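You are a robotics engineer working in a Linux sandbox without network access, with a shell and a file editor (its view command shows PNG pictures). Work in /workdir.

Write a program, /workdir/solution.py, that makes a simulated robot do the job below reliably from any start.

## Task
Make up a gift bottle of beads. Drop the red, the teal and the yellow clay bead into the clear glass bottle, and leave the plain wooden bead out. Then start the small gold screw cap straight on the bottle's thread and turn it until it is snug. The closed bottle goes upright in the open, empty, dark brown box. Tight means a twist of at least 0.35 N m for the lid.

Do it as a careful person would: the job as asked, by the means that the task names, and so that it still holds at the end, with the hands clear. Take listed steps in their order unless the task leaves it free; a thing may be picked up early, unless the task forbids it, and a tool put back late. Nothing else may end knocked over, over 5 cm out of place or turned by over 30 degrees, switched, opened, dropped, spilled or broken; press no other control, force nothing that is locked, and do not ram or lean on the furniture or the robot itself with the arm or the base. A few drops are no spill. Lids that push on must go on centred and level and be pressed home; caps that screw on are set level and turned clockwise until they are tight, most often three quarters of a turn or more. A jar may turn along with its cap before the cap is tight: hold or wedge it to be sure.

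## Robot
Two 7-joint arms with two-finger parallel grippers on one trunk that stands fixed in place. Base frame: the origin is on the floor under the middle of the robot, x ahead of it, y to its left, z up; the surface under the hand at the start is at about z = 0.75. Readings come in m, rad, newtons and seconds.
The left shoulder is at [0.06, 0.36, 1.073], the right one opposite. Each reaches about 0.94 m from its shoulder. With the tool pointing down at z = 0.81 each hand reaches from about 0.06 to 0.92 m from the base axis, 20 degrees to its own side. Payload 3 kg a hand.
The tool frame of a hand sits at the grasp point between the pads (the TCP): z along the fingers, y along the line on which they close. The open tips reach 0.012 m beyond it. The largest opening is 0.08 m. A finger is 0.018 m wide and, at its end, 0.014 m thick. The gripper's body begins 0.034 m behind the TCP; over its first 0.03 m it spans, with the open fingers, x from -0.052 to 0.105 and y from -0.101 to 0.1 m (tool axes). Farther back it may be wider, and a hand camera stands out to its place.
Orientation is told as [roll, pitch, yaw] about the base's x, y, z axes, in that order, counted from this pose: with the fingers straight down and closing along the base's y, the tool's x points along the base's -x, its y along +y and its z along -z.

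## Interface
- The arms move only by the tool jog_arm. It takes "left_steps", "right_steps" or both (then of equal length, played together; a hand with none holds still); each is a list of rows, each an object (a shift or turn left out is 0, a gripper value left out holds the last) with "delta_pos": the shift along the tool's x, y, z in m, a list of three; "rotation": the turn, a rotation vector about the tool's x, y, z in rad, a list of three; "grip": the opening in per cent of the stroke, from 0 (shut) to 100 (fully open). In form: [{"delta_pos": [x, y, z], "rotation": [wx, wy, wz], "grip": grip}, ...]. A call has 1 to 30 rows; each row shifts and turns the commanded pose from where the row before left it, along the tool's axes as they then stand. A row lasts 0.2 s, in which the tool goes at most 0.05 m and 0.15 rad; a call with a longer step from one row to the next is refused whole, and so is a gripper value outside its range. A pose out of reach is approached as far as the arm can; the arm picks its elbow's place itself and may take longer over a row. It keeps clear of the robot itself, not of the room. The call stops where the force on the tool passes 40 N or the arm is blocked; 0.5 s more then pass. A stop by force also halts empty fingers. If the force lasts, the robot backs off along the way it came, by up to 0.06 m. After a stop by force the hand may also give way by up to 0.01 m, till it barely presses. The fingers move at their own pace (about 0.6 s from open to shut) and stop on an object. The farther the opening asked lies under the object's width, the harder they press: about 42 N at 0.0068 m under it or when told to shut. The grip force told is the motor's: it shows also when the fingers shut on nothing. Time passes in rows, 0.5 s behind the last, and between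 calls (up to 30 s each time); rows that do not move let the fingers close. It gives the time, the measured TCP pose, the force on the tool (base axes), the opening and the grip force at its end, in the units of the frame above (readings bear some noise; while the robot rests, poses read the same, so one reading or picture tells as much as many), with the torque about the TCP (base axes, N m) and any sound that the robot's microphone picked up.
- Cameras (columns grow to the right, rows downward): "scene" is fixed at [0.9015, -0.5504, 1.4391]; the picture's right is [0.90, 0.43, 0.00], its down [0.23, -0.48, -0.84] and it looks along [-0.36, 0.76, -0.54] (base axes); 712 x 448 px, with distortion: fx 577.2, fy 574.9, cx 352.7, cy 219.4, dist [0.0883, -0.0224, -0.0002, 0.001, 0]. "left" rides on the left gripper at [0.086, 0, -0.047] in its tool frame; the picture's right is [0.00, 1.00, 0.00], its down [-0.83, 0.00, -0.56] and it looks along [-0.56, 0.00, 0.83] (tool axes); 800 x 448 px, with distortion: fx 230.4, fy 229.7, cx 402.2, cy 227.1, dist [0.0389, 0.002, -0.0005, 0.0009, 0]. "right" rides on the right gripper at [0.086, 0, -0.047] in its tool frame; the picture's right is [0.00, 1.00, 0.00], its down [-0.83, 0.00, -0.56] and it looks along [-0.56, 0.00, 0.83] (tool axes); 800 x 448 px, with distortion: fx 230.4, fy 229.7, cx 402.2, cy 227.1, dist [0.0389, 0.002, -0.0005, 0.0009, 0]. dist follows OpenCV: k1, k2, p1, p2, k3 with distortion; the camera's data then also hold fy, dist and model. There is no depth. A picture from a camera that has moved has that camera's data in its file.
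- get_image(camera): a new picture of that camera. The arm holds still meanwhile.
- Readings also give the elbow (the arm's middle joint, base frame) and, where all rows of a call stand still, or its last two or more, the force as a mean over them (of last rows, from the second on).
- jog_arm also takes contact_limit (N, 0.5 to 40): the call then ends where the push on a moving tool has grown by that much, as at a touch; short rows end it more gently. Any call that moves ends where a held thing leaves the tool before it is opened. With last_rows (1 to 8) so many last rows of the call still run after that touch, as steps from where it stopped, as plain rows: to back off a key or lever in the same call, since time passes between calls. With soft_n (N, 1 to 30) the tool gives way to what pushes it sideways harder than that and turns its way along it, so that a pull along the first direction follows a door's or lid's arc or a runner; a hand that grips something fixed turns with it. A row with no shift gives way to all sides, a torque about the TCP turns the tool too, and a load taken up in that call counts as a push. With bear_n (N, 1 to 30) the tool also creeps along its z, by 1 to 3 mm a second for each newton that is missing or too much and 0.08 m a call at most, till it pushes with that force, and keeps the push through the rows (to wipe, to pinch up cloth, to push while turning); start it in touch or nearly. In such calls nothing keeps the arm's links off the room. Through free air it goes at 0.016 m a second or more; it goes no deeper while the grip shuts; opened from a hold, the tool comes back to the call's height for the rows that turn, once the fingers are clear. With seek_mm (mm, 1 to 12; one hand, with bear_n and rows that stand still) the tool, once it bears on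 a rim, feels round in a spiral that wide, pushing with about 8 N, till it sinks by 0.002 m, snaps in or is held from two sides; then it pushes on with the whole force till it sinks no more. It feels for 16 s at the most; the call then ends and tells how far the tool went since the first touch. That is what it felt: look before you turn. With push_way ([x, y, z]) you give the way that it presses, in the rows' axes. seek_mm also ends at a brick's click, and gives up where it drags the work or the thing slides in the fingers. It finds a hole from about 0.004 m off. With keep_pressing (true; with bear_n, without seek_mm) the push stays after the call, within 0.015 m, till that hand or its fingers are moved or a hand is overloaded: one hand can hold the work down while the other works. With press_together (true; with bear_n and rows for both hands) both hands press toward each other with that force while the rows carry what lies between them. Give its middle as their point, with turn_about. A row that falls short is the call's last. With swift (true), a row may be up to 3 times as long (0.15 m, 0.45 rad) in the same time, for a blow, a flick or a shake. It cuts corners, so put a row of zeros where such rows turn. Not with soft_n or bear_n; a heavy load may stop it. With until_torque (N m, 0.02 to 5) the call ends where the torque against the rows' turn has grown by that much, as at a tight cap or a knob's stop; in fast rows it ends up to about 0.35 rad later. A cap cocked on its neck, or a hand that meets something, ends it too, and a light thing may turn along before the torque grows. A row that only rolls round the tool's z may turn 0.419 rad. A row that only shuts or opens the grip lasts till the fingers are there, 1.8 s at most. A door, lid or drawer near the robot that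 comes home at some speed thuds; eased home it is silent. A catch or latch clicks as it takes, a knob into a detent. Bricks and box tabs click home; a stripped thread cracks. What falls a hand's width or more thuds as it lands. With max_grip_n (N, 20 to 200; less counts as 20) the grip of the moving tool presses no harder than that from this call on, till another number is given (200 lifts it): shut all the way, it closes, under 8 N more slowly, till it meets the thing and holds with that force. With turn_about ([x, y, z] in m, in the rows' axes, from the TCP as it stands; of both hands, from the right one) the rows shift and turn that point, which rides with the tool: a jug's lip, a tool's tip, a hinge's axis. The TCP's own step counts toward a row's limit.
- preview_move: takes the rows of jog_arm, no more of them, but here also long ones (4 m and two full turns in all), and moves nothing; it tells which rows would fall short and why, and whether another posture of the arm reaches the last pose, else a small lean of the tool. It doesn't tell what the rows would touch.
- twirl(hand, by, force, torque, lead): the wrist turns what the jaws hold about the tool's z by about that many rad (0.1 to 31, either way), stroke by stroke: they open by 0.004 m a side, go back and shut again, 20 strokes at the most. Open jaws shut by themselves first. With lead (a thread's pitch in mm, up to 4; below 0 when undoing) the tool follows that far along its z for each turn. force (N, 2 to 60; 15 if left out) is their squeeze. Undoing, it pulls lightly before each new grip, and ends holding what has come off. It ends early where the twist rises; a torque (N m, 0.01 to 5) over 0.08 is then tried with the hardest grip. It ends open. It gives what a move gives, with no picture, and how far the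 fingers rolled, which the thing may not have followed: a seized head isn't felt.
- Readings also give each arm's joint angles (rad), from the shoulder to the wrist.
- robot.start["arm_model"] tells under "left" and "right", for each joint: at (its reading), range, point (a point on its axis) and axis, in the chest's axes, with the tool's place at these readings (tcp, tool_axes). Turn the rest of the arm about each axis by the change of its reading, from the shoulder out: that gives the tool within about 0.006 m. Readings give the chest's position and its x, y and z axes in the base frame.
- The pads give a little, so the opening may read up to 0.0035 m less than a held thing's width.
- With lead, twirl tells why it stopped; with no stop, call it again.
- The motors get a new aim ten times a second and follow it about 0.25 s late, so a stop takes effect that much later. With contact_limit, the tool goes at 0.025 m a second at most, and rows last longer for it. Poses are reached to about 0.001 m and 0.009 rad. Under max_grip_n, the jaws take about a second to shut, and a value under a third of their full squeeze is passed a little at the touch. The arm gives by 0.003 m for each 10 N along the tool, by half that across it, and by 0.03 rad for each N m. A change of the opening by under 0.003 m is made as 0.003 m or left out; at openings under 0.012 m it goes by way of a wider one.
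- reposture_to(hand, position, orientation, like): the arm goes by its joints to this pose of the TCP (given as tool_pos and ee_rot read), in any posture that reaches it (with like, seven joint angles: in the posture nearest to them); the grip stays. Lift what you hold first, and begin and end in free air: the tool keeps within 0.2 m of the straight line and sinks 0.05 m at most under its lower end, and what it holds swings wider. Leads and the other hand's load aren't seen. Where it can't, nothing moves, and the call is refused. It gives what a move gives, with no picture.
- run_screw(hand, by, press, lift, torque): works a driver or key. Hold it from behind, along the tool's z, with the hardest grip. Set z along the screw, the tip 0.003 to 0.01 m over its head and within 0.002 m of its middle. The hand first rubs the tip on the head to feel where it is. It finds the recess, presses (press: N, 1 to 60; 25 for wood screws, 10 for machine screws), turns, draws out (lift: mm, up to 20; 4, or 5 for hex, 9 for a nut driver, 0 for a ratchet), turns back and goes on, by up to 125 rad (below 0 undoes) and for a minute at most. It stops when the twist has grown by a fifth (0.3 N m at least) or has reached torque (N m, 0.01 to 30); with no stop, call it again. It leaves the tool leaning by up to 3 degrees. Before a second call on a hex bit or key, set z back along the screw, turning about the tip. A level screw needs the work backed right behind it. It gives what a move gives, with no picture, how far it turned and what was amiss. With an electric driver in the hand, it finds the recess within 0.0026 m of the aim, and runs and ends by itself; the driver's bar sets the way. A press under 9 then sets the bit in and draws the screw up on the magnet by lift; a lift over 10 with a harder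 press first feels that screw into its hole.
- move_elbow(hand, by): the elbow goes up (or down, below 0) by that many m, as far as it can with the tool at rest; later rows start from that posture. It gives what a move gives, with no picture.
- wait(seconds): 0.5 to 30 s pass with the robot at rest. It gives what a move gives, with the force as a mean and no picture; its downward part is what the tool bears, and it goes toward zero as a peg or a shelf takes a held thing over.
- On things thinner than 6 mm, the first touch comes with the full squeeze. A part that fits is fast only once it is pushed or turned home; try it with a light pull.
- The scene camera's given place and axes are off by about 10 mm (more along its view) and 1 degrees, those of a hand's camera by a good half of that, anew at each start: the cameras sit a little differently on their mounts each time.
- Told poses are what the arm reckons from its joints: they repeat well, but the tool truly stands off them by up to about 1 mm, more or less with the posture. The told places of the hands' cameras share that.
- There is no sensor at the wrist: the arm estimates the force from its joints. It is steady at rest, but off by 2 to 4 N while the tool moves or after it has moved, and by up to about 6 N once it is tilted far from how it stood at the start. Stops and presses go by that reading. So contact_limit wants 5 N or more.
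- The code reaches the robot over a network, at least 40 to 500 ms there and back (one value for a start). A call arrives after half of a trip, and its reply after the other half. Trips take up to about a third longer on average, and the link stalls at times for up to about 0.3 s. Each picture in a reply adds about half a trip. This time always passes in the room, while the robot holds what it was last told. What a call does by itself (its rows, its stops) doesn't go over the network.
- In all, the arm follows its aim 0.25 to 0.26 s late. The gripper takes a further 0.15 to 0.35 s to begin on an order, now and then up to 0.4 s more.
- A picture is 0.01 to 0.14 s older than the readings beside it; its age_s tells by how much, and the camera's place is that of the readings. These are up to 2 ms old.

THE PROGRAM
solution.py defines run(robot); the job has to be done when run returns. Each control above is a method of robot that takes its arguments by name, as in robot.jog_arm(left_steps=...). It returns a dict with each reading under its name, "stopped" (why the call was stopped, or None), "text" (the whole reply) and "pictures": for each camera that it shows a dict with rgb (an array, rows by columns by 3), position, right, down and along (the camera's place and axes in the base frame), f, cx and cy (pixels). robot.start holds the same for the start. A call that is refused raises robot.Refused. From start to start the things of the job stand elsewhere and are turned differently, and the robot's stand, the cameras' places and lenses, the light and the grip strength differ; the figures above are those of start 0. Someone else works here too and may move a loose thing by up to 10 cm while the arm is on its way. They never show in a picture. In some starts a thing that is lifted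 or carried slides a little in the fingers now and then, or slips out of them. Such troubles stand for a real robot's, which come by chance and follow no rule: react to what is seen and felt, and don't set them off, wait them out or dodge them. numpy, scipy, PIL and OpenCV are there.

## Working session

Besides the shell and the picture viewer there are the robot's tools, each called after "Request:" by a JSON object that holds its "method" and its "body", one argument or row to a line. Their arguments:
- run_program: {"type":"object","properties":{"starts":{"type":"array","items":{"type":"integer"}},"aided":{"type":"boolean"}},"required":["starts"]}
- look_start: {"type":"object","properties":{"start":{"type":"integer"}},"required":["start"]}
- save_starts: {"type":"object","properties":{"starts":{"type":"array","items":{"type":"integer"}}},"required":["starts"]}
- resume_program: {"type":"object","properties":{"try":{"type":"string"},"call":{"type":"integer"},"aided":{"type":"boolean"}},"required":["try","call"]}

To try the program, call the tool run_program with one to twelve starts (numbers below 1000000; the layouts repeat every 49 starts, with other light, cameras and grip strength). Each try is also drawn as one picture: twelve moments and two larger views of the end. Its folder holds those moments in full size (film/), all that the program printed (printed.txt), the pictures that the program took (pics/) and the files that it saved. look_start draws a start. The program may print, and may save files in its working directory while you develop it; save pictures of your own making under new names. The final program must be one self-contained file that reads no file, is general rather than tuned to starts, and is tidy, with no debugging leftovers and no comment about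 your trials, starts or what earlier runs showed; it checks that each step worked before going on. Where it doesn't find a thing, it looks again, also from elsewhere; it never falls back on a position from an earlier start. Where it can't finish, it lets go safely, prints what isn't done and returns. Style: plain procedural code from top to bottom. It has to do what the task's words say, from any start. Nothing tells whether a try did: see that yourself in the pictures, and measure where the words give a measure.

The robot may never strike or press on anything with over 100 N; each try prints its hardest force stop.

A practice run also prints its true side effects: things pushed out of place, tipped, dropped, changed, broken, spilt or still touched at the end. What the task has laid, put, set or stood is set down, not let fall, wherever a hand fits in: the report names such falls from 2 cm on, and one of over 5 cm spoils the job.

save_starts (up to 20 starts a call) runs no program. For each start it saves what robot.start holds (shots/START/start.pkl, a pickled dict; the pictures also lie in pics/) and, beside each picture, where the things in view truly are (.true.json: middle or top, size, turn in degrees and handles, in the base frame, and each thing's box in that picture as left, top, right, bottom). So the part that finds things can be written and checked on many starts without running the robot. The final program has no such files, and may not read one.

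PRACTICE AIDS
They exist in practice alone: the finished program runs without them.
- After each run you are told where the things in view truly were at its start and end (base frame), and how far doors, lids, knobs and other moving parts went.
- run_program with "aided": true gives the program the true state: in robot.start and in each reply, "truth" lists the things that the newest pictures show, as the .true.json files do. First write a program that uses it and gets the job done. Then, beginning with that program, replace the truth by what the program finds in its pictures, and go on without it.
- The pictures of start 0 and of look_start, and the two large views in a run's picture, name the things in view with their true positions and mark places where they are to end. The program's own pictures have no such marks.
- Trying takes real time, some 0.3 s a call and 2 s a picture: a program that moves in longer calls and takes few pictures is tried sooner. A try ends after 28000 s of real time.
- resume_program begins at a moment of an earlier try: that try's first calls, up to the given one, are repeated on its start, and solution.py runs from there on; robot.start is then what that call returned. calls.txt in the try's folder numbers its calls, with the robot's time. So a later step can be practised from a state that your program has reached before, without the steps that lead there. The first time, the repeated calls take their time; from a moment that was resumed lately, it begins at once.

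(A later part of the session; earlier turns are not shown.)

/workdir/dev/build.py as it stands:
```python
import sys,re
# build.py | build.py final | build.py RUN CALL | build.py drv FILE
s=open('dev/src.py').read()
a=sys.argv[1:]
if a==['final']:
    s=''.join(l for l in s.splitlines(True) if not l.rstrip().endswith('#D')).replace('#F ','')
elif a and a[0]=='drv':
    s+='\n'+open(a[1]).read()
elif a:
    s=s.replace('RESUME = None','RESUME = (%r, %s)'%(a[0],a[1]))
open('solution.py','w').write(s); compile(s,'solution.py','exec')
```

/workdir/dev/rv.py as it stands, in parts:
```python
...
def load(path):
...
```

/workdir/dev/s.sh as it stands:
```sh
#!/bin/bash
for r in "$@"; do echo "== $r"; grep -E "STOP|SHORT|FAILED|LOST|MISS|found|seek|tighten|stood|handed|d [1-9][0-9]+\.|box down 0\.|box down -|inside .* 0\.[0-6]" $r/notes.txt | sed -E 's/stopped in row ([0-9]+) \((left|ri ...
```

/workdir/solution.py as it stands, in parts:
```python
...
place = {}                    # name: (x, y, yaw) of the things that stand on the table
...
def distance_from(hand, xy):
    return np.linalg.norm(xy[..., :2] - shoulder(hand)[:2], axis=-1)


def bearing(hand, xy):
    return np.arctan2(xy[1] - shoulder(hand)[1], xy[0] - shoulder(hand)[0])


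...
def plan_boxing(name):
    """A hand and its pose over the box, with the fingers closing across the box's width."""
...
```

Request:
{"method": "resume_program", "body": {
  "try": "043_start45",
  "call": 209,
  "aided": true
}}

```text
start 45: the program ran to its end; ended at 454 s after 62 calls; force stops 0; side effects: none; picture: runs/054_start45/film.png
truly, at the start (base frame, m): clay bead middle [0.583, -0.109, 0.758], turned 126.0 degrees; gift bottle middle [0.725, -0.22, 0.814], turned -83.0 degrees; clay bead middle [0.617, -0.289, 0.758], turned 135.0 degrees; clay bead middle [0.527, -0.106, 0.758], turned -168.0 degrees; kraft gift box inside top [0.647, 0.2, 0.752], turned 3.0 degrees; kraft gift box middle [0.647, 0.2, 0.765], turned 3.0 degrees; wood bead middle [0.59, -0.33, 0.758], turned 0.0 degrees; lid middle [0.67, 0.05, 0.758], turned 0.0 degrees
truly, at the end (base frame, m): clay bead middle [0.652, 0.189, 0.764], turned 118.0 degrees; gift bottle middle [0.649, 0.185, 0.816], turned -84.0 degrees; clay bead middle [0.659, 0.169, 0.764], turned 56.0 degrees; clay bead middle [0.633, 0.19, 0.766], turned -91.0 degrees; kraft gift box inside top [0.647, 0.188, 0.752], turned -2.0 degrees; lid middle [0.649, 0.185, 0.875], turned 154.0 degrees; kraft gift box middle [0.647, 0.188, 0.765], turned -2.0 degrees; wooden plaque middle [0.815, 0.165, 0.756], turned -90.0 degrees; separated paint bottle middle [0.895, 0.2, 0.8], turned -90.0 degrees; separated paint bottle middle [0.94, 0.25, 0.8], turned -90.0 degrees; filled resin mould middle [0.82, 0.42, 0.758], turned -90.0 degrees; wooden rosette middle [0.91, 0.04, 0.754], turned -90.0 degrees; badge front middle [0.82, -0.08, 0.754], turned -90.0 degrees; wood bead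 middle [0.59, -0.33, 0.758], turned 0.0 degrees; badge front middle [0.88, -0.08, 0.754], turned -90.0 degrees; filled resin mould middle [0.82, 0.51, 0.758], turned -90.0 degrees
start [0.646, 0.201, 0.875, 0.028, 0.0] 0.0388 [('tle', [0.646, 0.201, 0.816], 0), ('lid', [0.646, 0.201, 0.876], 0), ('box', [0.647, 0.2, 0.765], 0)]
    ['bear_n', 'push_way'] 20 [0.647, 0.199, 0.874, 0.025, 0.0] [-2.1, -0.5, 13.7] 
    ['bear_n', 'push_way'] 20 [0.649, 0.202, 0.875, 0.028, 0.002] [-0.2, 2.5, 14.8] 
    ['bear_n', 'push_way'] 20 [0.648, 0.2, 0.875, 0.028, 0.009] [0.1, 0.3, 13.2] 
    ['bear_n', 'push_way'] 20 [0.648, 0.2, 0.874, 0.031, 0.0] [-0.8, -1.3, 14.1] 
    ['bear_n', 'push_way'] 20 [0.648, 0.201, 0.874, 0.023, 0.004] [-1.6, 0.2, 13.4] 
    ['bear_n', 'push_way'] 20 [0.648, 0.199, 0.874, 0.028, 0.009] [0.1, -1.2, 14.1] 
let go [0.646, 0.2, 0.93, 0.028, 0.002] 0.0661 [('tle', [0.646, 0.187, 0.816], 0), ('lid', [0.646, 0.187, 0.875], 0), ('box', [0.646, 0.189, 0.765], 0)]
 346 #0 CLINGS closed bottle [0.6464, 0.2006, 0.9012, 0.028, 0.0] 0.0388
 358 #0 CLINGS closed bottle [0.6463, 0.2015, 0.9019, 0.025, 0.002] 0.0386
 375 #0 CLINGS closed bottle [0.6462, 0.2016, 0.901, 0.026, -0.003] 0.0386
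 392 #0 CLINGS closed bottle [0.6458, 0.2018, 0.9016, 0.028, 0.002] 0.0388
 404 #0 CLINGS closed bottle [0.6463, 0.2015, 0.9004, 0.033, 0.002] 0.039
 417 #0 CLINGS closed bottle [0.6462, 0.2022, 0.9009, 0.031, 0.002] 0.039

down [0.646, 0.186, 0.876, 0.028, 0.253] 0.0519 [('tle', [0.646, 0.187, 0.816], 0), ('lid', [0.646, 0.187, 0.875], 0), ('box', [0.646, 0.189, 0.765], 0)]
    ['bear_n', 'push_way'] 20 [0.646, 0.185, 0.858, 0.029, 0.256] [-1.2, -0.8, 14.3] 
rocked [0.646, 0.185, 0.858, 0.029, 0.256] 0.0496 [('tle', [0.649, 0.185, 0.816], 0), ('lid', [0.649, 0.185, 0.875], 0), ('box', [0.647, 0.188, 0.765], 0)]
probe [0.646, 0.188, 0.902, 0.027, 0.253] 0.0 [('tle', [0.649, 0.185, 0.816], 0), ('lid', [0.649, 0.185, 0.875], 0), ('box', [0.647, 0.188, 0.765], 0)]
end [0.646, 0.188, 0.93, 0.027, 0.248] 0.0659 [('tle', [0.649, 0.185, 0.816], 0), ('lid', [0.649, 0.185, 0.875], 0), ('box', [0.647, 0.188, 0.765], 0)]
```

```bash
cd /workdir; ls shots | tr '\n' ' '; python - <<'E'
import glob,json,os
out={}
for d in glob.glob('shots/*'):
    n=int(os.path.basename(d))
    for f in glob.glob(d+'/**/*.true.json',recursive=True):
        j=json.load(open(f))
        ts=j if isinstance(j,list) else j.get('things',j)
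        for t in ts:
            if isinstance(t,dict) and t.get('name')=='kraft gift box':
                out[n%49]=({k:v for k,v in t.items() if k in('centre','yaw','turn','turned','middle')})
for k in sorted(out): print(k,out[k])
E
python dev/build.py
```

```text
0 1 10 11 12 13 14 15 16 17 18 19 2 20 21 22 23 24 25 26 27 28 29 3 4 5 6 7 8 9 1 {'centre': [0.633, 0.401, 0.765], 'yaw': 98.0}
2 {'centre': [0.71, 0.248, 0.765], 'yaw': -62.0}
5 {'centre': [0.584, 0.334, 0.765], 'yaw': -113.0}
6 {'centre': [0.777, 0.347, 0.765], 'yaw': 78.0}
7 {'centre': [0.552, 0.354, 0.765], 'yaw': 107.0}
9 {'centre': [0.585, 0.28, 0.765], 'yaw': -87.0}
10 {'centre': [0.681, 0.447, 0.765], 'yaw': 30.0}
11 {'centre': [0.784, 0.344, 0.765], 'yaw': -44.0}
13 {'centre': [0.584, 0.307, 0.765], 'yaw': 84.0}
14 {'centre': [0.723, 0.307, 0.765], 'yaw': 155.0}
15 {'centre': [0.606, 0.172, 0.765], 'yaw': -14.0}
16 {'centre': [0.576, 0.266, 0.765], 'yaw': -122.0}
17 {'centre': [0.557, 0.225, 0.765], 'yaw': 121.0}
19 {'centre': [0.643, 0.159, 0.765], 'yaw': 171.0}
20 {'centre': [0.691, 0.187, 0.765], 'yaw': -91.0}
23 {'centre': [0.682, 0.192, 0.765], 'yaw': 85.0}
25 {'centre': [0.795, 0.009, 0.765], 'yaw': 23.0}
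26 {'centre': [0.733, 0.347, 0.765], 'yaw': 118.0}
27 {'centre': [0.653, 0.397, 0.765], 'yaw': -74.0}
```

```bash
cd /workdir; cat > dev/t12.py <<'E'
import sys,numpy as np,importlib.util,glob,pickle
sp=importlib.util.spec_from_file_location('S','solution.py');S=importlib.util.module_from_spec(sp);sp.loader.exec_module(S)
rng=np.random.default_rng(0)
res=[]
for i in range(500):
    b=np.r_[rng.uniform(.55,.81),rng.uniform(-.05,.46),rng.uniform(-3.1,3.1)]
    while True:
        t=np.r_[rng.uniform(.55,.78),rng.uniform(-.22,.125),0]
        if all(S.distance_from(h,t)<.77 for h in S.SIDE): break
    S.place.update({'box':b,'closed bottle':t})
    try:
        h,g=S.plan_boxing('closed bottle'); res.append((g[4],abs(np.sin(g[3]-b[2])),g[3],g[3]-S.bearing(h,g),h=='left'))
    except RuntimeError: print('none',b.round(2),t.round(2))
r=np.array(res,float)
print(len(r)); 
for k,n in enumerate(['lean','sin','yaw','rel']): print(n,np.percentile(r[:,k],[0,10,50,90,100]).round(2))
print(r[:,4].mean())
E
python dev/t12.py
```

```text
500
lean [0.25 0.25 0.25 0.25 0.25]
sin [0.   0.   0.03 0.05 0.29]
yaw [-1.97 -1.43 -0.17  1.04  1.74]
rel [-1.57 -1.19  0.    1.18  1.57]
0.902
```

Request:
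{"method": "run_program", "body": {
  "starts": [202,221,239,240,241,226,216,197],
  "aided": true
}}

```text
start 202: the program ran to its end; ended at 397 s after 250 calls; force stops 0; side effects: none; picture: runs/055_start202/film.png
truly, at the start (base frame, m): clay bead middle [0.768, -0.217, 0.758], turned -122.0 degrees; gift bottle middle [0.724, -0.303, 0.814], turned -79.0 degrees; clay bead middle [0.598, -0.103, 0.758], turned -10.0 degrees; clay bead middle [0.581, -0.335, 0.758], turned -74.0 degrees; kraft gift box inside top [0.777, 0.347, 0.752], turned 78.0 degrees; lid middle [0.72, 0.0, 0.758], turned 0.0 degrees
truly, at the end (base frame, m): clay bead middle [0.789, 0.352, 0.764], turned -82.0 degrees; gift bottle middle [0.779, 0.347, 0.816], turned -80.0 degrees; clay bead middle [0.787, 0.331, 0.766], turned -164.0 degrees; clay bead middle [0.764, 0.346, 0.766], turned -163.0 degrees; kraft gift box inside top [0.777, 0.347, 0.752], turned 78.0 degrees; wood bead middle [0.64, -0.38, 0.758], turned 0.0 degrees; lid middle [0.779, 0.347, 0.875], turned -74.0 degrees
truly, parts that move: resin lamp start button slides from 0 (shut) to 2 (open) mm: -0 at the start, -0 to -0 on the way, -0 at the end
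done

start 221: the program ran to its end; ended at 428 s after 286 calls; force stops 0; side effects: none; picture: runs/055_start221/film.png
truly, at the start (base frame, m): clay bead middle [0.552, 0.08, 0.758], turned 170.0 degrees; gift bottle middle [0.669, -0.238, 0.814], turned 70.0 degrees; clay bead middle [0.736, -0.293, 0.758], turned 103.0 degrees; clay bead middle [0.638, -0.404, 0.758], turned 62.0 degrees; kraft gift box inside top [0.795, 0.009, 0.752], turned 23.0 degrees; lid middle [0.67, 0.05, 0.758], turned 0.0 degrees; wood bead middle [0.59, -0.33, 0.758], turned 0.0 degrees; kraft gift box middle [0.795, 0.009, 0.765], turned 23.0 degrees; wooden plaque middle [0.815, 0.165, 0.756], turned -90.0 degrees; separated paint bottle middle [0.895, 0.2, 0.8], turned -90.0 degrees; badge front middle [0.82, -0.08, 0.754], turned -90.0 degrees
truly, at the end (base frame, m): clay bead middle [0.813, 0.005, 0.764], turned -156.0 degrees; gift bottle middle [0.795, 0.009, 0.816], turned 73.0 degrees; clay bead middle [0.798, 0.018, 0.766], turned 69.0 degrees; clay bead middle [0.794, -0.007, 0.766], turned -116.0 degrees; kraft gift box inside top [0.795, 0.009, 0.752], turned 23.0 degrees; wood bead middle [0.59, -0.33, 0.758], turned 0.0 degrees
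truly, parts that move: glue gun trigger slides from 0 (shut) to 14 (open) mm: -0 at the start, -0 to -0 on the way, -0 at the end; roller embosser folder turns from 0 (shut) to 110 (open) degrees: -0 at the start, -0 to -0 on the way, -0 at the end; roller embosser plate slides from 0 (shut) to 250 (open) mm: 0 at the start, 0 to 0 on the way, 0 at the end
done

start 239: the program ran to its end; ended at 410 s after 221 calls; force stops 0; side effects: none; picture: runs/055_start239/film.png
truly, at the start (base frame, m): clay bead middle [0.758, -0.141, 0.758], turned 91.0 degrees; gift bottle middle [0.582, 0.043, 0.814], turned -113.0 degrees; clay bead middle [0.557, -0.053, 0.758], turned -109.0 degrees; clay bead middle [0.72, -0.07, 0.758], turned -76.0 degrees; kraft gift box inside top [0.788, 0.306, 0.752], turned -62.0 degrees; kraft gift box middle [0.788, 0.306, 0.765], turned -62.0 degrees; lid middle [0.67, 0.05, 0.758], turned 0.0 degrees; wood bead middle [0.59, -0.33, 0.758], turned 0.0 degrees; wooden plaque middle [0.815, 0.165, 0.756], turned -90.0 degrees; separated paint bottle middle [0.895, 0.2, 0.8], turned -90.0 degrees; filled resin mould middle [0.82, 0.42, 0.758], turned -90.0 degrees
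truly, at the end (base frame, m): clay bead middle [0.779, 0.316, 0.764], turned 85.0 degrees; gift bottle middle [0.787, 0.307, 0.816], turned -114.0 degrees; clay bead middle [0.803, 0.316, 0.766], turned 127.0 degrees; clay bead middle [0.79, 0.289, 0.766], turned 107.0 degrees; kraft gift box inside top [0.788, 0.306, 0.752], turned -62.0 degrees; wood bead middle [0.59, -0.33, 0.758], turned 0.0 degrees; lid middle [0.787, 0.307, 0.875], turned 79.0 degrees
truly, parts that move: glue gun trigger slides from 0 (shut) to 14 (open) mm: -0 at the start, -0 to -0 on the way, -0 at the end; resin lamp start button slides from 0 (shut) to 2 (open) mm: -0 at the start, -0 to -0 on the way, -0 at the end; paint shaker power switch turns from -7 (shut) to 7 (open) degrees: -7 at the start, -7 to -7 on the way, -7 at the end
done

start 240: the program ran to its end; ended at 377 s after 249 calls; force stops 0; side effects: none; picture: runs/055_start240/film.png
truly, at the start (base frame, m): clay bead middle [0.702, 0.044, 0.758], turned -56.0 degrees; gift bottle middle [0.554, 0.125, 0.814], turned -84.0 degrees; clay bead middle [0.602, -0.378, 0.758], turned 106.0 degrees; clay bead middle [0.673, -0.425, 0.758], turned -126.0 degrees; kraft gift box inside top [0.725, 0.452, 0.752], turned 64.0 degrees; wood bead middle [0.59, -0.28, 0.758], turned 0.0 degrees; gift tag middle [0.83, -0.345, 0.751], turned -90.0 degrees; plain card middle [0.85, -0.22, 0.75], turned -90.0 degrees; badge back middle [0.82, -0.11, 0.753], turned -90.0 degrees
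truly, at the end (base frame, m): clay bead middle [0.715, 0.447, 0.766], turned -49.0 degrees; gift bottle middle [0.726, 0.449, 0.816], turned -81.0 degrees; clay bead middle [0.727, 0.43, 0.766], turned -9.0 degrees; clay bead middle [0.729, 0.463, 0.766], turned -178.0 degrees; kraft gift box inside top [0.725, 0.452, 0.752], turned 64.0 degrees; lid middle [0.726, 0.449, 0.875], turned 85.0 degrees; wood bead middle [0.59, -0.28, 0.758], turned 0.0 degrees; kraft gift box middle [0.725, 0.452, 0.765], turned 64.0 degrees
truly, parts that move: glue gun trigger slides from 0 (shut) to 14 (open) mm: -0 at the start, -0 to -0 on the way, -0 at the end; roller embosser folder turns from 0 (shut) to 110 (open) degrees: -0 at the start, -0 to -0 on the way, -0 at the end; roller embosser plate slides from 0 (shut) to 250 (open) mm: 0 at the start, 0 to 0 on the way, 0 at the end; roller embosser roller bearing slides from 0 (shut) to 5 (open) mm: -0 at the start, -0 to -0 on the way, -0 at the end; roller embosser roller turns from 0 (shut) to 360 (open) degrees: -0 at the start, -0 to -0 on the way, -0 at the end; resin lamp start button slides from 0 (shut) to 2 (open) mm: -0 at the start, -0 to -0 on the way, -0 at the end; resin lamp power switch turns from -7 (shut) to 7 (open) degrees: -7 at the start, -7 to -7 on the way, -7 at the end
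done

start 241: the program ran to its end; ended at 466 s after 298 calls; force stops 0; side effects: none; picture: runs/055_start241/film.png
truly, at the start (base frame, m): clay bead middle [0.583, -0.109, 0.758], turned 126.0 degrees; gift bottle middle [0.725, -0.22, 0.814], turned -83.0 degrees; clay bead middle [0.617, -0.289, 0.758], turned 135.0 degrees; clay bead middle [0.527, -0.106, 0.758], turned -168.0 degrees; kraft gift box inside top [0.647, 0.2, 0.752], turned 3.0 degrees; wood bead middle [0.59, -0.33, 0.758], turned 0.0 degrees; kraft gift box middle [0.647, 0.2, 0.765], turned 3.0 degrees; lid middle [0.67, 0.05, 0.758], turned 0.0 degrees; separated paint bottle middle [0.895, 0.2, 0.8], turned -90.0 degrees; wooden plaque middle [0.815, 0.165, 0.756], turned -90.0 degrees
truly, at the end (base frame, m): clay bead middle [0.646, 0.206, 0.764], turned 114.0 degrees; gift bottle middle [0.647, 0.198, 0.816], turned -80.0 degrees; clay bead middle [0.665, 0.196, 0.766], turned -61.0 degrees; clay bead middle [0.646, 0.18, 0.766], turned 166.0 degrees; kraft gift box inside top [0.647, 0.2, 0.752], turned 3.0 degrees; lid middle [0.647, 0.198, 0.875], turned -162.0 degrees; wood bead middle [0.59, -0.33, 0.758], turned 0.0 degrees; kraft gift box middle [0.647, 0.2, 0.765], turned 3.0 degrees
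truly, parts that move: glue gun trigger slides from 0 (shut) to 14 (open) mm: -0 at the start, -0 to -0 on the way, -0 at the end
done

start 226: the program ran to its end; ended at 359 s after 212 calls; force stops 0; side effects: none; picture: runs/055_start226/film.png
truly, at the start (base frame, m): clay bead middle [0.657, -0.123, 0.758], turned -131.0 degrees; gift bottle middle [0.62, 0.037, 0.814], turned 145.0 degrees; clay bead middle [0.78, -0.149, 0.758], turned 159.0 degrees; clay bead middle [0.705, -0.191, 0.758], turned -83.0 degrees; kraft gift box inside top [0.633, 0.223, 0.752], turned -97.0 degrees; kraft gift box middle [0.633, 0.223, 0.765], turned -97.0 degrees
truly, at the end (base frame, m): clay bead middle [0.622, 0.234, 0.764], turned -143.0 degrees; gift bottle middle [0.636, 0.224, 0.816], turned 149.0 degrees; clay bead middle [0.636, 0.205, 0.766], turned -122.0 degrees; clay bead middle [0.654, 0.22, 0.766], turned 48.0 degrees; kraft gift box inside top [0.633, 0.223, 0.752], turned -97.0 degrees; lid middle [0.636, 0.224, 0.875], turned -60.0 degrees; wood bead middle [0.64, -0.38, 0.758], turned 0.0 degrees; kraft gift box middle [0.633, 0.223, 0.765], turned -97.0 degrees
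truly, parts that move: resin lamp tray slides from 0 (shut) to 115 (open) mm: 0 at the start, 0 to 0 on the way, 0 at the end; resin lamp start button slides from 0 (shut) to 2 (open) mm: -0 at the start, -0 to -0 on the way, -0 at the end
done

start 216: the program ran to its end; ended at 375 s after 247 calls; force stops 0; side effects: none; picture: runs/055_start216/film.png
truly, at the start (base frame, m): clay bead middle [0.8, 0.016, 0.758], turned 105.0 degrees; gift bottle middle [0.601, -0.085, 0.814], turned 124.0 degrees; clay bead middle [0.544, -0.236, 0.758], turned 54.0 degrees; clay bead middle [0.756, -0.144, 0.758], turned -137.0 degrees; kraft gift box inside top [0.691, 0.187, 0.752], turned -91.0 degrees; wood bead middle [0.59, -0.38, 0.758], turned 0.0 degrees; kraft gift box middle [0.691, 0.187, 0.765], turned -91.0 degrees; badge back middle [0.82, -0.21, 0.753], turned -90.0 degrees; plain card middle [0.85, -0.32, 0.75], turned -90.0 degrees; lid middle [0.67, 0.0, 0.758], turned 0.0 degrees; gift tag middle [0.83, -0.445, 0.751], turned -90.0 degrees; wooden plaque middle [0.815, 0.115, 0.756], turned -90.0 degrees; filled resin mould middle [0.82, 0.37, 0.758], turned -90.0 degrees; separated paint bottle middle [0.895, 0.15, 0.8], turned -90.0 degrees
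truly, at the end (base frame, m): clay bead middle [0.698, 0.178, 0.764], turned -158.0 degrees; gift bottle middle [0.69, 0.19, 0.816], turned 121.0 degrees; clay bead middle [0.675, 0.197, 0.764], turned 100.0 degrees; clay bead middle [0.696, 0.199, 0.766], turned 156.0 degrees; kraft gift box inside top [0.691, 0.187, 0.752], turned -91.0 degrees; wood bead middle [0.59, -0.38, 0.758], turned 0.0 degrees; lid middle [0.69, 0.19, 0.875], turned -68.0 degrees
truly, parts that move: paint shaker power switch turns from -7 (shut) to 7 (open) degrees: -7 at the start, -7 to -7 on the way, -7 at the end; glue gun base power switch turns from -7 (shut) to 7 (open) degrees: -7 at the start, -7 to -7 on the way, -7 at the end; glue gun trigger slides from 0 (shut) to 14 (open) mm: -0 at the start, -0 to -0 on the way, -0 at the end
done

start 197: the program ran to its end; ended at 405 s after 231 calls; force stops 0; side effects: none; picture: runs/055_start197/film.png
truly, at the start (base frame, m): clay bead middle [0.553, 0.1, 0.758], turned 76.0 degrees; gift bottle middle [0.68, 0.023, 0.814], turned -16.0 degrees; clay bead middle [0.764, -0.168, 0.758], turned 128.0 degrees; clay bead middle [0.766, -0.403, 0.758], turned -2.0 degrees; kraft gift box inside top [0.633, 0.401, 0.752], turned 98.0 degrees; kraft gift box middle [0.633, 0.401, 0.765], turned 98.0 degrees; wood bead middle [0.59, -0.28, 0.758], turned 0.0 degrees; lid middle [0.67, 0.1, 0.758], turned 0.0 degrees; wooden plaque middle [0.815, 0.215, 0.756], turned -90.0 degrees; badge back middle [0.82, -0.11, 0.753], turned -90.0 degrees; plain card middle [0.85, -0.22, 0.75], turned -90.0 degrees
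truly, at the end (base frame, m): clay bead middle [0.621, 0.391, 0.764], turned 133.0 degrees; gift bottle middle [0.633, 0.4, 0.816], turned -17.0 degrees; clay bead middle [0.638, 0.418, 0.766], turned 120.0 degrees; clay bead middle [0.643, 0.395, 0.764], turned 7.0 degrees; kraft gift box inside top [0.633, 0.401, 0.752], turned 99.0 degrees; lid middle [0.633, 0.4, 0.875], turned 136.0 degrees; kraft gift box middle [0.633, 0.401, 0.765], turned 99.0 degrees; wood bead middle [0.59, -0.28, 0.758], turned 0.0 degrees
truly, parts that move: roller embosser folder turns from 0 (shut) to 110 (open) degrees: -0 at the start, -0 to -0 on the way, -0 at the end; roller embosser plate slides from 0 (shut) to 250 (open) mm: 0 at the start, 0 to 0 on the way, 0 at the end; roller embosser roller bearing slides from 0 (shut) to 5 (open) mm: -0 at the start, -0 to -0 on the way, -0 at the end; roller embosser roller turns from 0 (shut) to 360 (open) degrees: -0 at the start, -0 to -0 on the way, -0 at the end; resin lamp start button slides from 0 (shut) to 2 (open) mm: -0 at the start, -0 to -0 on the way, -0 at the end
done
```

```bash
cd /workdir; bash dev/s.sh runs/055_start* | cut -c1-200; for d in runs/055_start*; do echo $d; grep -E "closed bottle|box under|box down|CLING|tighten|turned" $d/notes.txt | cut -c1-190; done
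```

```text
== runs/055_start197
 200 #115 inside yellow bead 0.69
 286 #161 seek [0.6692 -0.071 0.883 0.985 -0.002] -9.6 stop3:it sank and bears agai
 314 #177 tighten ..0.06 0.05 shed 0.02 0.8816
 345 #195 tighten ..0.64 0.71 shed 0.62 0.8819
== runs/055_start202
 129 #76 GRASP FAILED teal bead [0.5971 -0.1029 0.7645 0.443 -0.002] None
 135 #82 see teal bead [0.6617 -0.0811 0.0] s 0.99 d 67.2 err [-0.3 0.9]
 280 #172 seek [0.6108 0.1117 0.8859 1.1711 0.014] -9.6 stop3:it sank and bears agai
 307 #187 tighten [0.0 -0.05 -0.07 -0.08 -0.05 -0.02 -0.04 -0.02] shed -0.04 0.8818
 339 #209 tighten ..0.53 0.92 shed 1.05 0.882
== runs/055_start216
  61 #40 see bottle [0.6188 -0.0325 0.0] s 0.54 d 54.9 err [0.8 0.5]
 274 #174 tighten ..0.08 0.06 shed 0.02 0.8812
 321 #208 tighten ..0.6 0.62 shed 0.68 0.8812
== runs/055_start221
 262 #168 seek [0.6382 -0.113 0.8875 0.92 0.004] -9.5 stop3:it sank and bears agai
 296 #185 tighten ..0.05 0.05 shed 0.05 0.8813
 347 #227 tighten ..0.11 0.28 shed 0.31 0.8809
 367 #244 tighten ..0.72 0.72 shed 0.87 0.8821
== runs/055_start226
 266 #158 seek [0.61 0.1116 0.8878 1.173 -0.005] -9.4 stop3:it sank and bears agai
 304 #174 tighten ..0.66 0.62 shed 0.54 0.882
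== runs/055_start239
 190 #105 GRASP FAILED yellow bead [0.7193 -0.0695 0.7652 0.513 -0.005] None
 195 #108 see yellow bead [0.7605 -0.0171 0.0] s 0.98 d 67.2 err [-1.5 0.9]
 347 #186 tighten ..0.6 0.67 shed 0.61 0.8814
== runs/055_start240
 290 #189 tighten [0.03 0.06 -0.07 -0.05 -0.04 -0.01 -0.03 -0.05] shed 0.03 0.882
 319 #210 tighten ..0.64 0.68 shed 0.67 0.8808
== runs/055_start241
 305 #183 tighten [0.03 0.01 0.01 0.0 -0.01 -0.0 -0.01 0.02] shed 0.03 0.8815
 364 #224 tighten ..0.24 0.21 shed 0.24 0.8821
 410 #260 tighten ..0.51 0.44 shed 0.47 0.882
runs/055_start197
 314 #177 tighten [0.04, 0.03, 0.05, 0.07, 0.09, 0.05, 0.06, 0.05] shed 0.02 0.8816
 345 #195 tighten [0.57, 0.64, 0.71] shed 0.62 0.8819
 345 #195 turned 4.4854
 373 #212 see closed bottle [0.6702, -0.072, 0.0] s 0.87 d 0.7 err [0.2, -1.0]
 378 #214 grasp closed bottle left [0.6702, -0.072, 0.8752, -1.4024, 0.25] gap 0.0396 F 28.6
 387 #219 held closed bottle ([16.0, 0.8, 59.4], 1)
 387 #219 box under [1.0, -0.5] 0.3767
 390 #220 box down 0 [-0.0013, -0.0003, 0.0018, -0.0061, 0.005] stopped in row 8 (left hand): the force on the tool changed by as much as was asked; the commanded pose now li
 399 #226 see closed bottle [0.6342, 0.3961, 0.0] s 0.80 d 3.1 err [1.2, -3.9]
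 399 #227 box under [-1.0, 4.0] 0.4101
runs/055_start202
 307 #187 tighten [0.0, -0.05, -0.07, -0.08, -0.05, -0.02, -0.04, -0.02] shed -0.04 0.8818
 339 #209 tighten [0.47, 0.44, 0.48, 0.52, 0.53, 0.55, 0.53, 0.92] shed 1.05 0.882
 339 #209 turned 4.4794
 364 #227 see closed bottle [0.6084, 0.1126, 0.0] s 0.78 d 1.1 err [-1.6, 1.6]
 371 #232 grasp closed bottle left [0.6084, 0.1126, 0.8752, 1.3531, 0.25] gap 0.0393 F 42.2
 378 #237 held closed bottle ([15.8, -1.1, 58.9], 1)
 378 #237 box under [-0.5, 0.5] 0.328
 380 #238 box down 0 [0.0007, 0.0003, 0.0018, -0.0009, 0.005] stopped in row 8 (left hand): the force on the tool changed by as much as was asked; the commanded pose now li
 390 #244 see closed bottle [0.7772, 0.3515, 0.0] s 0.87 d 4.2 err [-1.8, 4.5]
 390 #245 box under [-0.0, -4.5] 0.3711
runs/055_start216
 274 #174 tighten [0.07, 0.06, 0.06, 0.08, 0.07, 0.07, 0.08, 0.06] shed 0.02 0.8812
 321 #208 tighten [0.35, 0.41, 0.42, 0.5, 0.5, 0.52, 0.46, 0.38, 0.33, 0.24, 0.48, 0.52, 0.58, 0.6, 0.62] shed 0.68 0.8812
 321 #208 turned 4.3966
 343 #224 see closed bottle [0.5613, 0.1072, 0.0] s 0.54 d 1.6 err [-0.7, -2.8]
 351 #229 grasp closed bottle left [0.5613, 0.1072, 0.8752, -1.6424, 0.25] gap 0.0393 F 31.9
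 354 #232 held closed bottle ([17.5, -0.8, 58.6], 1)
 354 #232 box under [0.5, 0.5] 0.3263
 357 #233 box down 0 [0.0001, -0.0008, 0.0016, -0.0036, 0.001] stopped in row 8 (left hand): the force on the tool changed by as much as was asked; the commanded pose now li
 367 #241 see closed bottle [0.6905, 0.1863, 0.0] s 0.86 d 0.7 err [0.5, -3.7]
 367 #242 box under [1.0, 0.5] 0.3454
runs/055_start221
 296 #185 tighten [0.03, 0.04, 0.02, 0.05, 0.06, 0.04, 0.05, 0.05] shed 0.05 0.8813
 347 #227 tighten [0.34, 0.39, 0.45, 0.48, 0.46, 0.31, 0.3, 0.37, 0.38, 0.43, 0.33, 0.33, 0.3, 0.51, 0.29, 0.41, 0.47, 0.49, 0.43, 0.34, 0.28, 0.25, 0.11, 0.28] shed 0.31 0.8809
 367 #244 tighten [0.29, 0.32, 0.72, 0.72] shed 0.87 0.8821
 367 #244 turned 5.4019
 395 #263 see closed bottle [0.6383, -0.1139, 0.0] s 0.90 d 1.2 err [0.3, 1.1]
 402 #268 grasp closed bottle right [0.6383, -0.1139, 0.8752, 0.3691, 0.25] gap 0.0396 F 30.6
 409 #273 held closed bottle ([14.1, -0.1, 58.9], 0)
 409 #273 box under [-1.5, -1.5] 0.3938
 412 #274 box down 0 [0.0001, -0.0003, 0.0021, -0.0004, 0.001] stopped in row 8 (right hand): the force on the tool changed by as much as was asked; the commanded pose now l
 421 #281 see closed bottle [0.7963, 0.0117, 0.0] s 0.90 d 3.4 err [1.3, 2.7]
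 421 #282 box under [-2.0, -2.5] 0.3993
runs/055_start226
 304 #174 tighten [0.49, 0.52, 0.53, 0.66, 0.62] shed 0.54 0.882
 304 #174 turned 4.4025
 328 #190 see closed bottle [0.6153, 0.1057, 0.0] s 0.71 d 7.4 err [-0.7, -0.3]
 334 #194 grasp closed bottle left [0.6153, 0.1057, 0.8752, -1.7064, 0.25] gap 0.0397 F 36.9
 340 #199 held closed bottle ([15.3, 1.1, 59.1], 1)
 340 #199 box under [-0.5, 1.0] 0.3632
 343 #200 box down 0 [0.0013, -0.0002, 0.002, -0.0021, 0.001] stopped in row 8 (left hand): the force on the tool changed by as much as was asked; the commanded pose now li
 352 #207 see closed bottle [0.6354, 0.2204, 0.0] s 0.70 d 4.3 err [-0.6, -3.6]
 352 #208 box under [-3.0, 2.5] 0.3894
runs/055_start239
 347 #186 tighten [0.34, 0.38, 0.43, 0.39, 0.45, 0.51, 0.53, 0.52, 0.6, 0.67] shed 0.61 0.8814
 347 #186 turned 4.4788
 376 #203 see closed bottle [0.5807, -0.1747, 0.0] s 0.90 d 8.0 err [-0.3, -0.7]
 382 #206 grasp closed bottle left [0.5807, -0.1747, 0.8752, -1.0558, 0.25] gap 0.0393 F 28.7
 392 #210 held closed bottle ([16.2, -0.3, 59.0], 0)
 392 #210 box under [-0.0, 0.0] 0.379
 395 #211 box down 0 [0.0001, 0.0001, 0.002, 0.0023, 0.001] stopped in row 8 (left hand): the force on the tool changed by as much as was asked; the commanded pose now li
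 404 #217 see closed bottle [0.7931, 0.3058, 0.0] s 0.90 d 6.0 err [6.1, -1.2]
 404 #218 box under [-5.0, 0.5] 0.3881
runs/055_start240
 290 #189 tighten [0.03, 0.06, -0.07, -0.05, -0.04, -0.01, -0.03, -0.05] shed 0.03 0.882
 319 #210 tighten [0.45, 0.48, 0.47, 0.41, 0.45, 0.47, 0.45, 0.49, 0.64, 0.68] shed 0.67 0.8808
 319 #210 turned 4.4844
 343 #226 see closed bottle [0.666, -0.0826, 0.0] s 0.77 d 3.0 err [0.0, 3.4]
 351 #231 grasp closed bottle left [0.666, -0.0826, 0.8752, 1.1171, 0.25] gap 0.0395 F 31.5
 360 #236 held closed bottle ([17.3, -1.0, 57.4], 1)
 360 #236 box under [-2.0, 0.5] 0.3207
 363 #237 box down 0 [0.0003, 0.0004, 0.001, 0.0026, 0.002] stopped in row 8 (left hand): the force on the tool changed by as much as was asked; the commanded pose now li
 371 #243 see closed bottle [0.7253, 0.4538, 0.0] s 0.87 d 2.5 err [-0.7, 4.8]
 371 #244 box under [-2.0, -2.5] 0.3576
runs/055_start241
 305 #183 tighten [0.03, 0.01, 0.01, 0.0, -0.01, -0.0, -0.01, 0.02] shed 0.03 0.8815
 364 #224 tighten [0.22, 0.26, 0.31, 0.36, 0.41, 0.46, 0.34, 0.31, 0.3, 0.22, 0.2, 0.25, 0.28, 0.2, 0.25, 0.32, 0.34, 0.25, 0.31, 0.39, 0.38, 0.29, 0.24, 0.21] shed 0.24 0.8821
 410 #260 tighten [0.23, 0.16, 0.3, 0.39, 0.54, 0.54, 0.55, 0.6, 0.49, 0.41, 0.39, 0.35, 0.28, 0.26, 0.35, 0.31, 0.25, 0.25, 0.46, 0.46, 0.38, 0.46, 0.51, 0.44] shed 0.47 0.882
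 410 #260 turned 5.4136
 434 #276 see closed bottle [0.6598, -0.1056, 0.0] s 0.82 d 7.2 err [0.8, 2.4]
 440 #280 grasp closed bottle left [0.6598, -0.1056, 0.8752, 0.0274, 0.25] gap 0.0395 F 30.4
 448 #285 held closed bottle ([15.7, -0.8, 60.0], 1)
 448 #285 box under [-1.0, 0.0] 0.3989
 451 #286 box down 0 [0.0006, -0.0001, 0.0027, 0.0013, -0.004] stopped in row 8 (left hand): the force on the tool changed by as much as was asked; the commanded pose now li
 459 #292 see closed bottle [0.651, 0.1988, 0.0] s 0.82 d 4.0 err [4.0, 0.8]
 459 #293 box under [-4.0, -1.0] 0.4179
```

```bash
cd /workdir; cat dev/t10.py; python dev/t10.py runs/055_start*; sed -n 360,388p dev/src.py; sed -n 454,477p dev/src.py
```

```text
import pickle,sys,glob,re,numpy as np
for run in sys.argv[1:]:
    try: R=pickle.load(open(run+'/replies.pkl','rb'))
    except Exception: continue
    N=open(run+'/notes.txt').read().splitlines()
    T=[x for x in N if re.match(r'\s*\d+ #\d+ (touch|seek)',x)]; E=[x for x in N if ' tighten ' in x]
    if not T or not E: continue
    i=int(re.search(r'#(\d+)',T[-1])[1]); j=int(re.search(r'#(\d+)',E[-1])[1])
    def rel(k):
        d={t['name']:t for t in R[k][1]['truth']}
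        return d['lid']['yaw']-d['gift bottle']['yaw'] if 'lid' in d and 'gift bottle' in d else None
    try: a=[rel(k) for k in range(i,j+1)]
    except KeyError: print([t for t in R[i][1]['truth'] if t['name']=='lid']); break
    if a[0] is None or a[-1] is None: print(run,'unseen'); continue
    tw=eval(re.search(r'tighten (\[.*?\])',E[-1])[1]); n=len(tw)
    print('%-13s'%run[5:],'total %d'%((a[0]-a[-1])%360),'before last tighten',(a[0]-a[-n-2])%360 if a[-n-2] is not None else None,'peak',(a[0]-a[-2])%360,'steps',n,'twist',tw[-1],re.search(r'shed \S+',E[-1])[0],'grip %.0f'%R[j-1][1]['left_grasp_force'])
055_start197  total 261 before last tighten 257.0 peak 261.0 steps 3 twist 0.71 shed 0.62 grip 29
055_start202  total 271 before last tighten 257.0 peak 271.0 steps 8 twist 0.92 shed 1.05 grip 42
055_start216  total 265 before last tighten 252.0 peak 265.0 steps 15 twist 0.62 shed 0.68 grip 31
055_start221  total 264 before last tighten 262.0 peak 264.0 steps 4 twist 0.72 shed 0.87 grip 30
055_start226  total 262 before last tighten 253.0 peak 262.0 steps 5 twist 0.62 shed 0.54 grip 37
055_start239  total 265 before last tighten 257.0 peak 266.0 steps 10 twist 0.67 shed 0.61 grip 28
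055_start240  total 263 before last tighten 257.0 peak 263.0 steps 10 twist 0.68 shed 0.67 grip 30
055_start241  total 270 before last tighten 263.0 peak 270.0 steps 24 twist 0.44 shed 0.47 grip 30
def find_disc(view, grid, outline):
    """An even gold disc among the cells where the outline matches."""
    tone = sample(view, grid)
    gold = ring_mean(likeness(tone, GOLD), 0, 0.015, 0.002)
    tone = np.nan_to_num(tone) * np.float32([0.5, 1, 1])
    uneven = (ring_mean(tone ** 2, 0, 0.015, 0.002) - ring_mean(tone, 0, 0.015, 0.002) ** 2).sum(2)
    point, score = peak(view, grid, outline * gold * np.exp(-uneven / 0.12 ** 2))
    grid = patch(point, 0.004, 0.00025, point[2])
    point, _ = peak(view, grid, cv2.GaussianBlur(cap_match(view, grid, 48, 0.0018), (0, 0), 2))
    return np.r_[point, 0], score


def find_cap(view, low, high):
    grid = plane(low, high, 0.002, TABLE + 0.0138)
    found, score = find_disc(view, grid, cap_match(view, grid, 20, 0.003))
    hollow = hollow_match(view, patch(found, 0.002, 0.0005, TABLE + 0.0155), 24).max()
    return found, score * (hollow < SURE["upturned cap"])


def find_closed_bottle(view, low, high):
    """The cap's disc, with an edge all round and glass below it."""
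    grid = plane(low, high, 0.002, TABLE + 0.13)
    glass = ring_mean(likeness(sample(view, grid - [0, 0, 0.07]), GLASS), 0, 0.03, 0.002)
    steps = np.array([contrast(view, grid + 0.0195 * way, 0.003 * way) for way in spokes(20)])
    edge = np.tanh(np.linalg.norm(steps / [0.2, 0.05, 0.2], axis=-1)).mean(0)
    return find_disc(view, grid, edge ** 3 * np.minimum(glass / 0.4, 1))


def box_match(view, grid, yaw, width):
def find(view, name, near=None, size=0.14):
    """The best match for that thing, as (x, y, z, yaw), and how good it is."""
    low, high = ZONE if near is None else (near[:2] - size, near[:2] + size)
    if name in BEADS:
        return find_bead(view, low, high, BEADS[name])
    finders = {"bottle": find_bottle, "closed bottle": find_closed_bottle,
               "fallen bottle": find_fallen_bottle, "cap": find_cap,
               "upturned cap": find_upturned_cap, "box": find_box}
    return finders[name](view, low, high)


def spot(view, name):
    """Looks for a thing at its known place, then round about; notes where it is."""
    for size, least in ((0.016, 0.8 * SURE[name]), (0.14, SURE[name])):
        found, score = find(view, name, place[name], size)
        if score > least:
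            moved = np.linalg.norm(found[:2] - place[name][:2])  #D
            place[name] = found[[0, 1, 3]]
            note("see", name, place[name], "s %.2f d %.1f" % (score, moved * 1e3), true_of(name))  #D
            return True
    note("MISS", name, "%.2f" % score)  #D
    return False
```

```bash
cd /workdir; python dev/build.py final; cp solution.py dev/final_056.py; cp dev/src.py dev/src_056.py; wc -l solution.py; awk 'length>100' solution.py | wc -l; grep -nE "note\(|#D|#F|pickle|open\(|truth|imwrite" solution.py; python -m pyflakes solution.py 2>&1 | head; sed -n 52,66p solution.py
```

```text
1224 solution.py
0
python3.13: No module named pyflakes

state = {}                    # the newest readings
last_yaw = {"left": 0.0, "right": 0.0}
mount = {"left": np.zeros(6), "right": np.zeros(6)}        # how each camera sits off its place
place = {}                    # name: (x, y, yaw) of the things that stand on the table
held = {}                     # hand: (name, the pose at which it was gripped)
table = {}                    # its front edge, and the distance of each cell from other things


# ---------------------------------------------------------------- moving

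def heading(angle):
    return np.array([np.cos(angle), np.sin(angle)])
```

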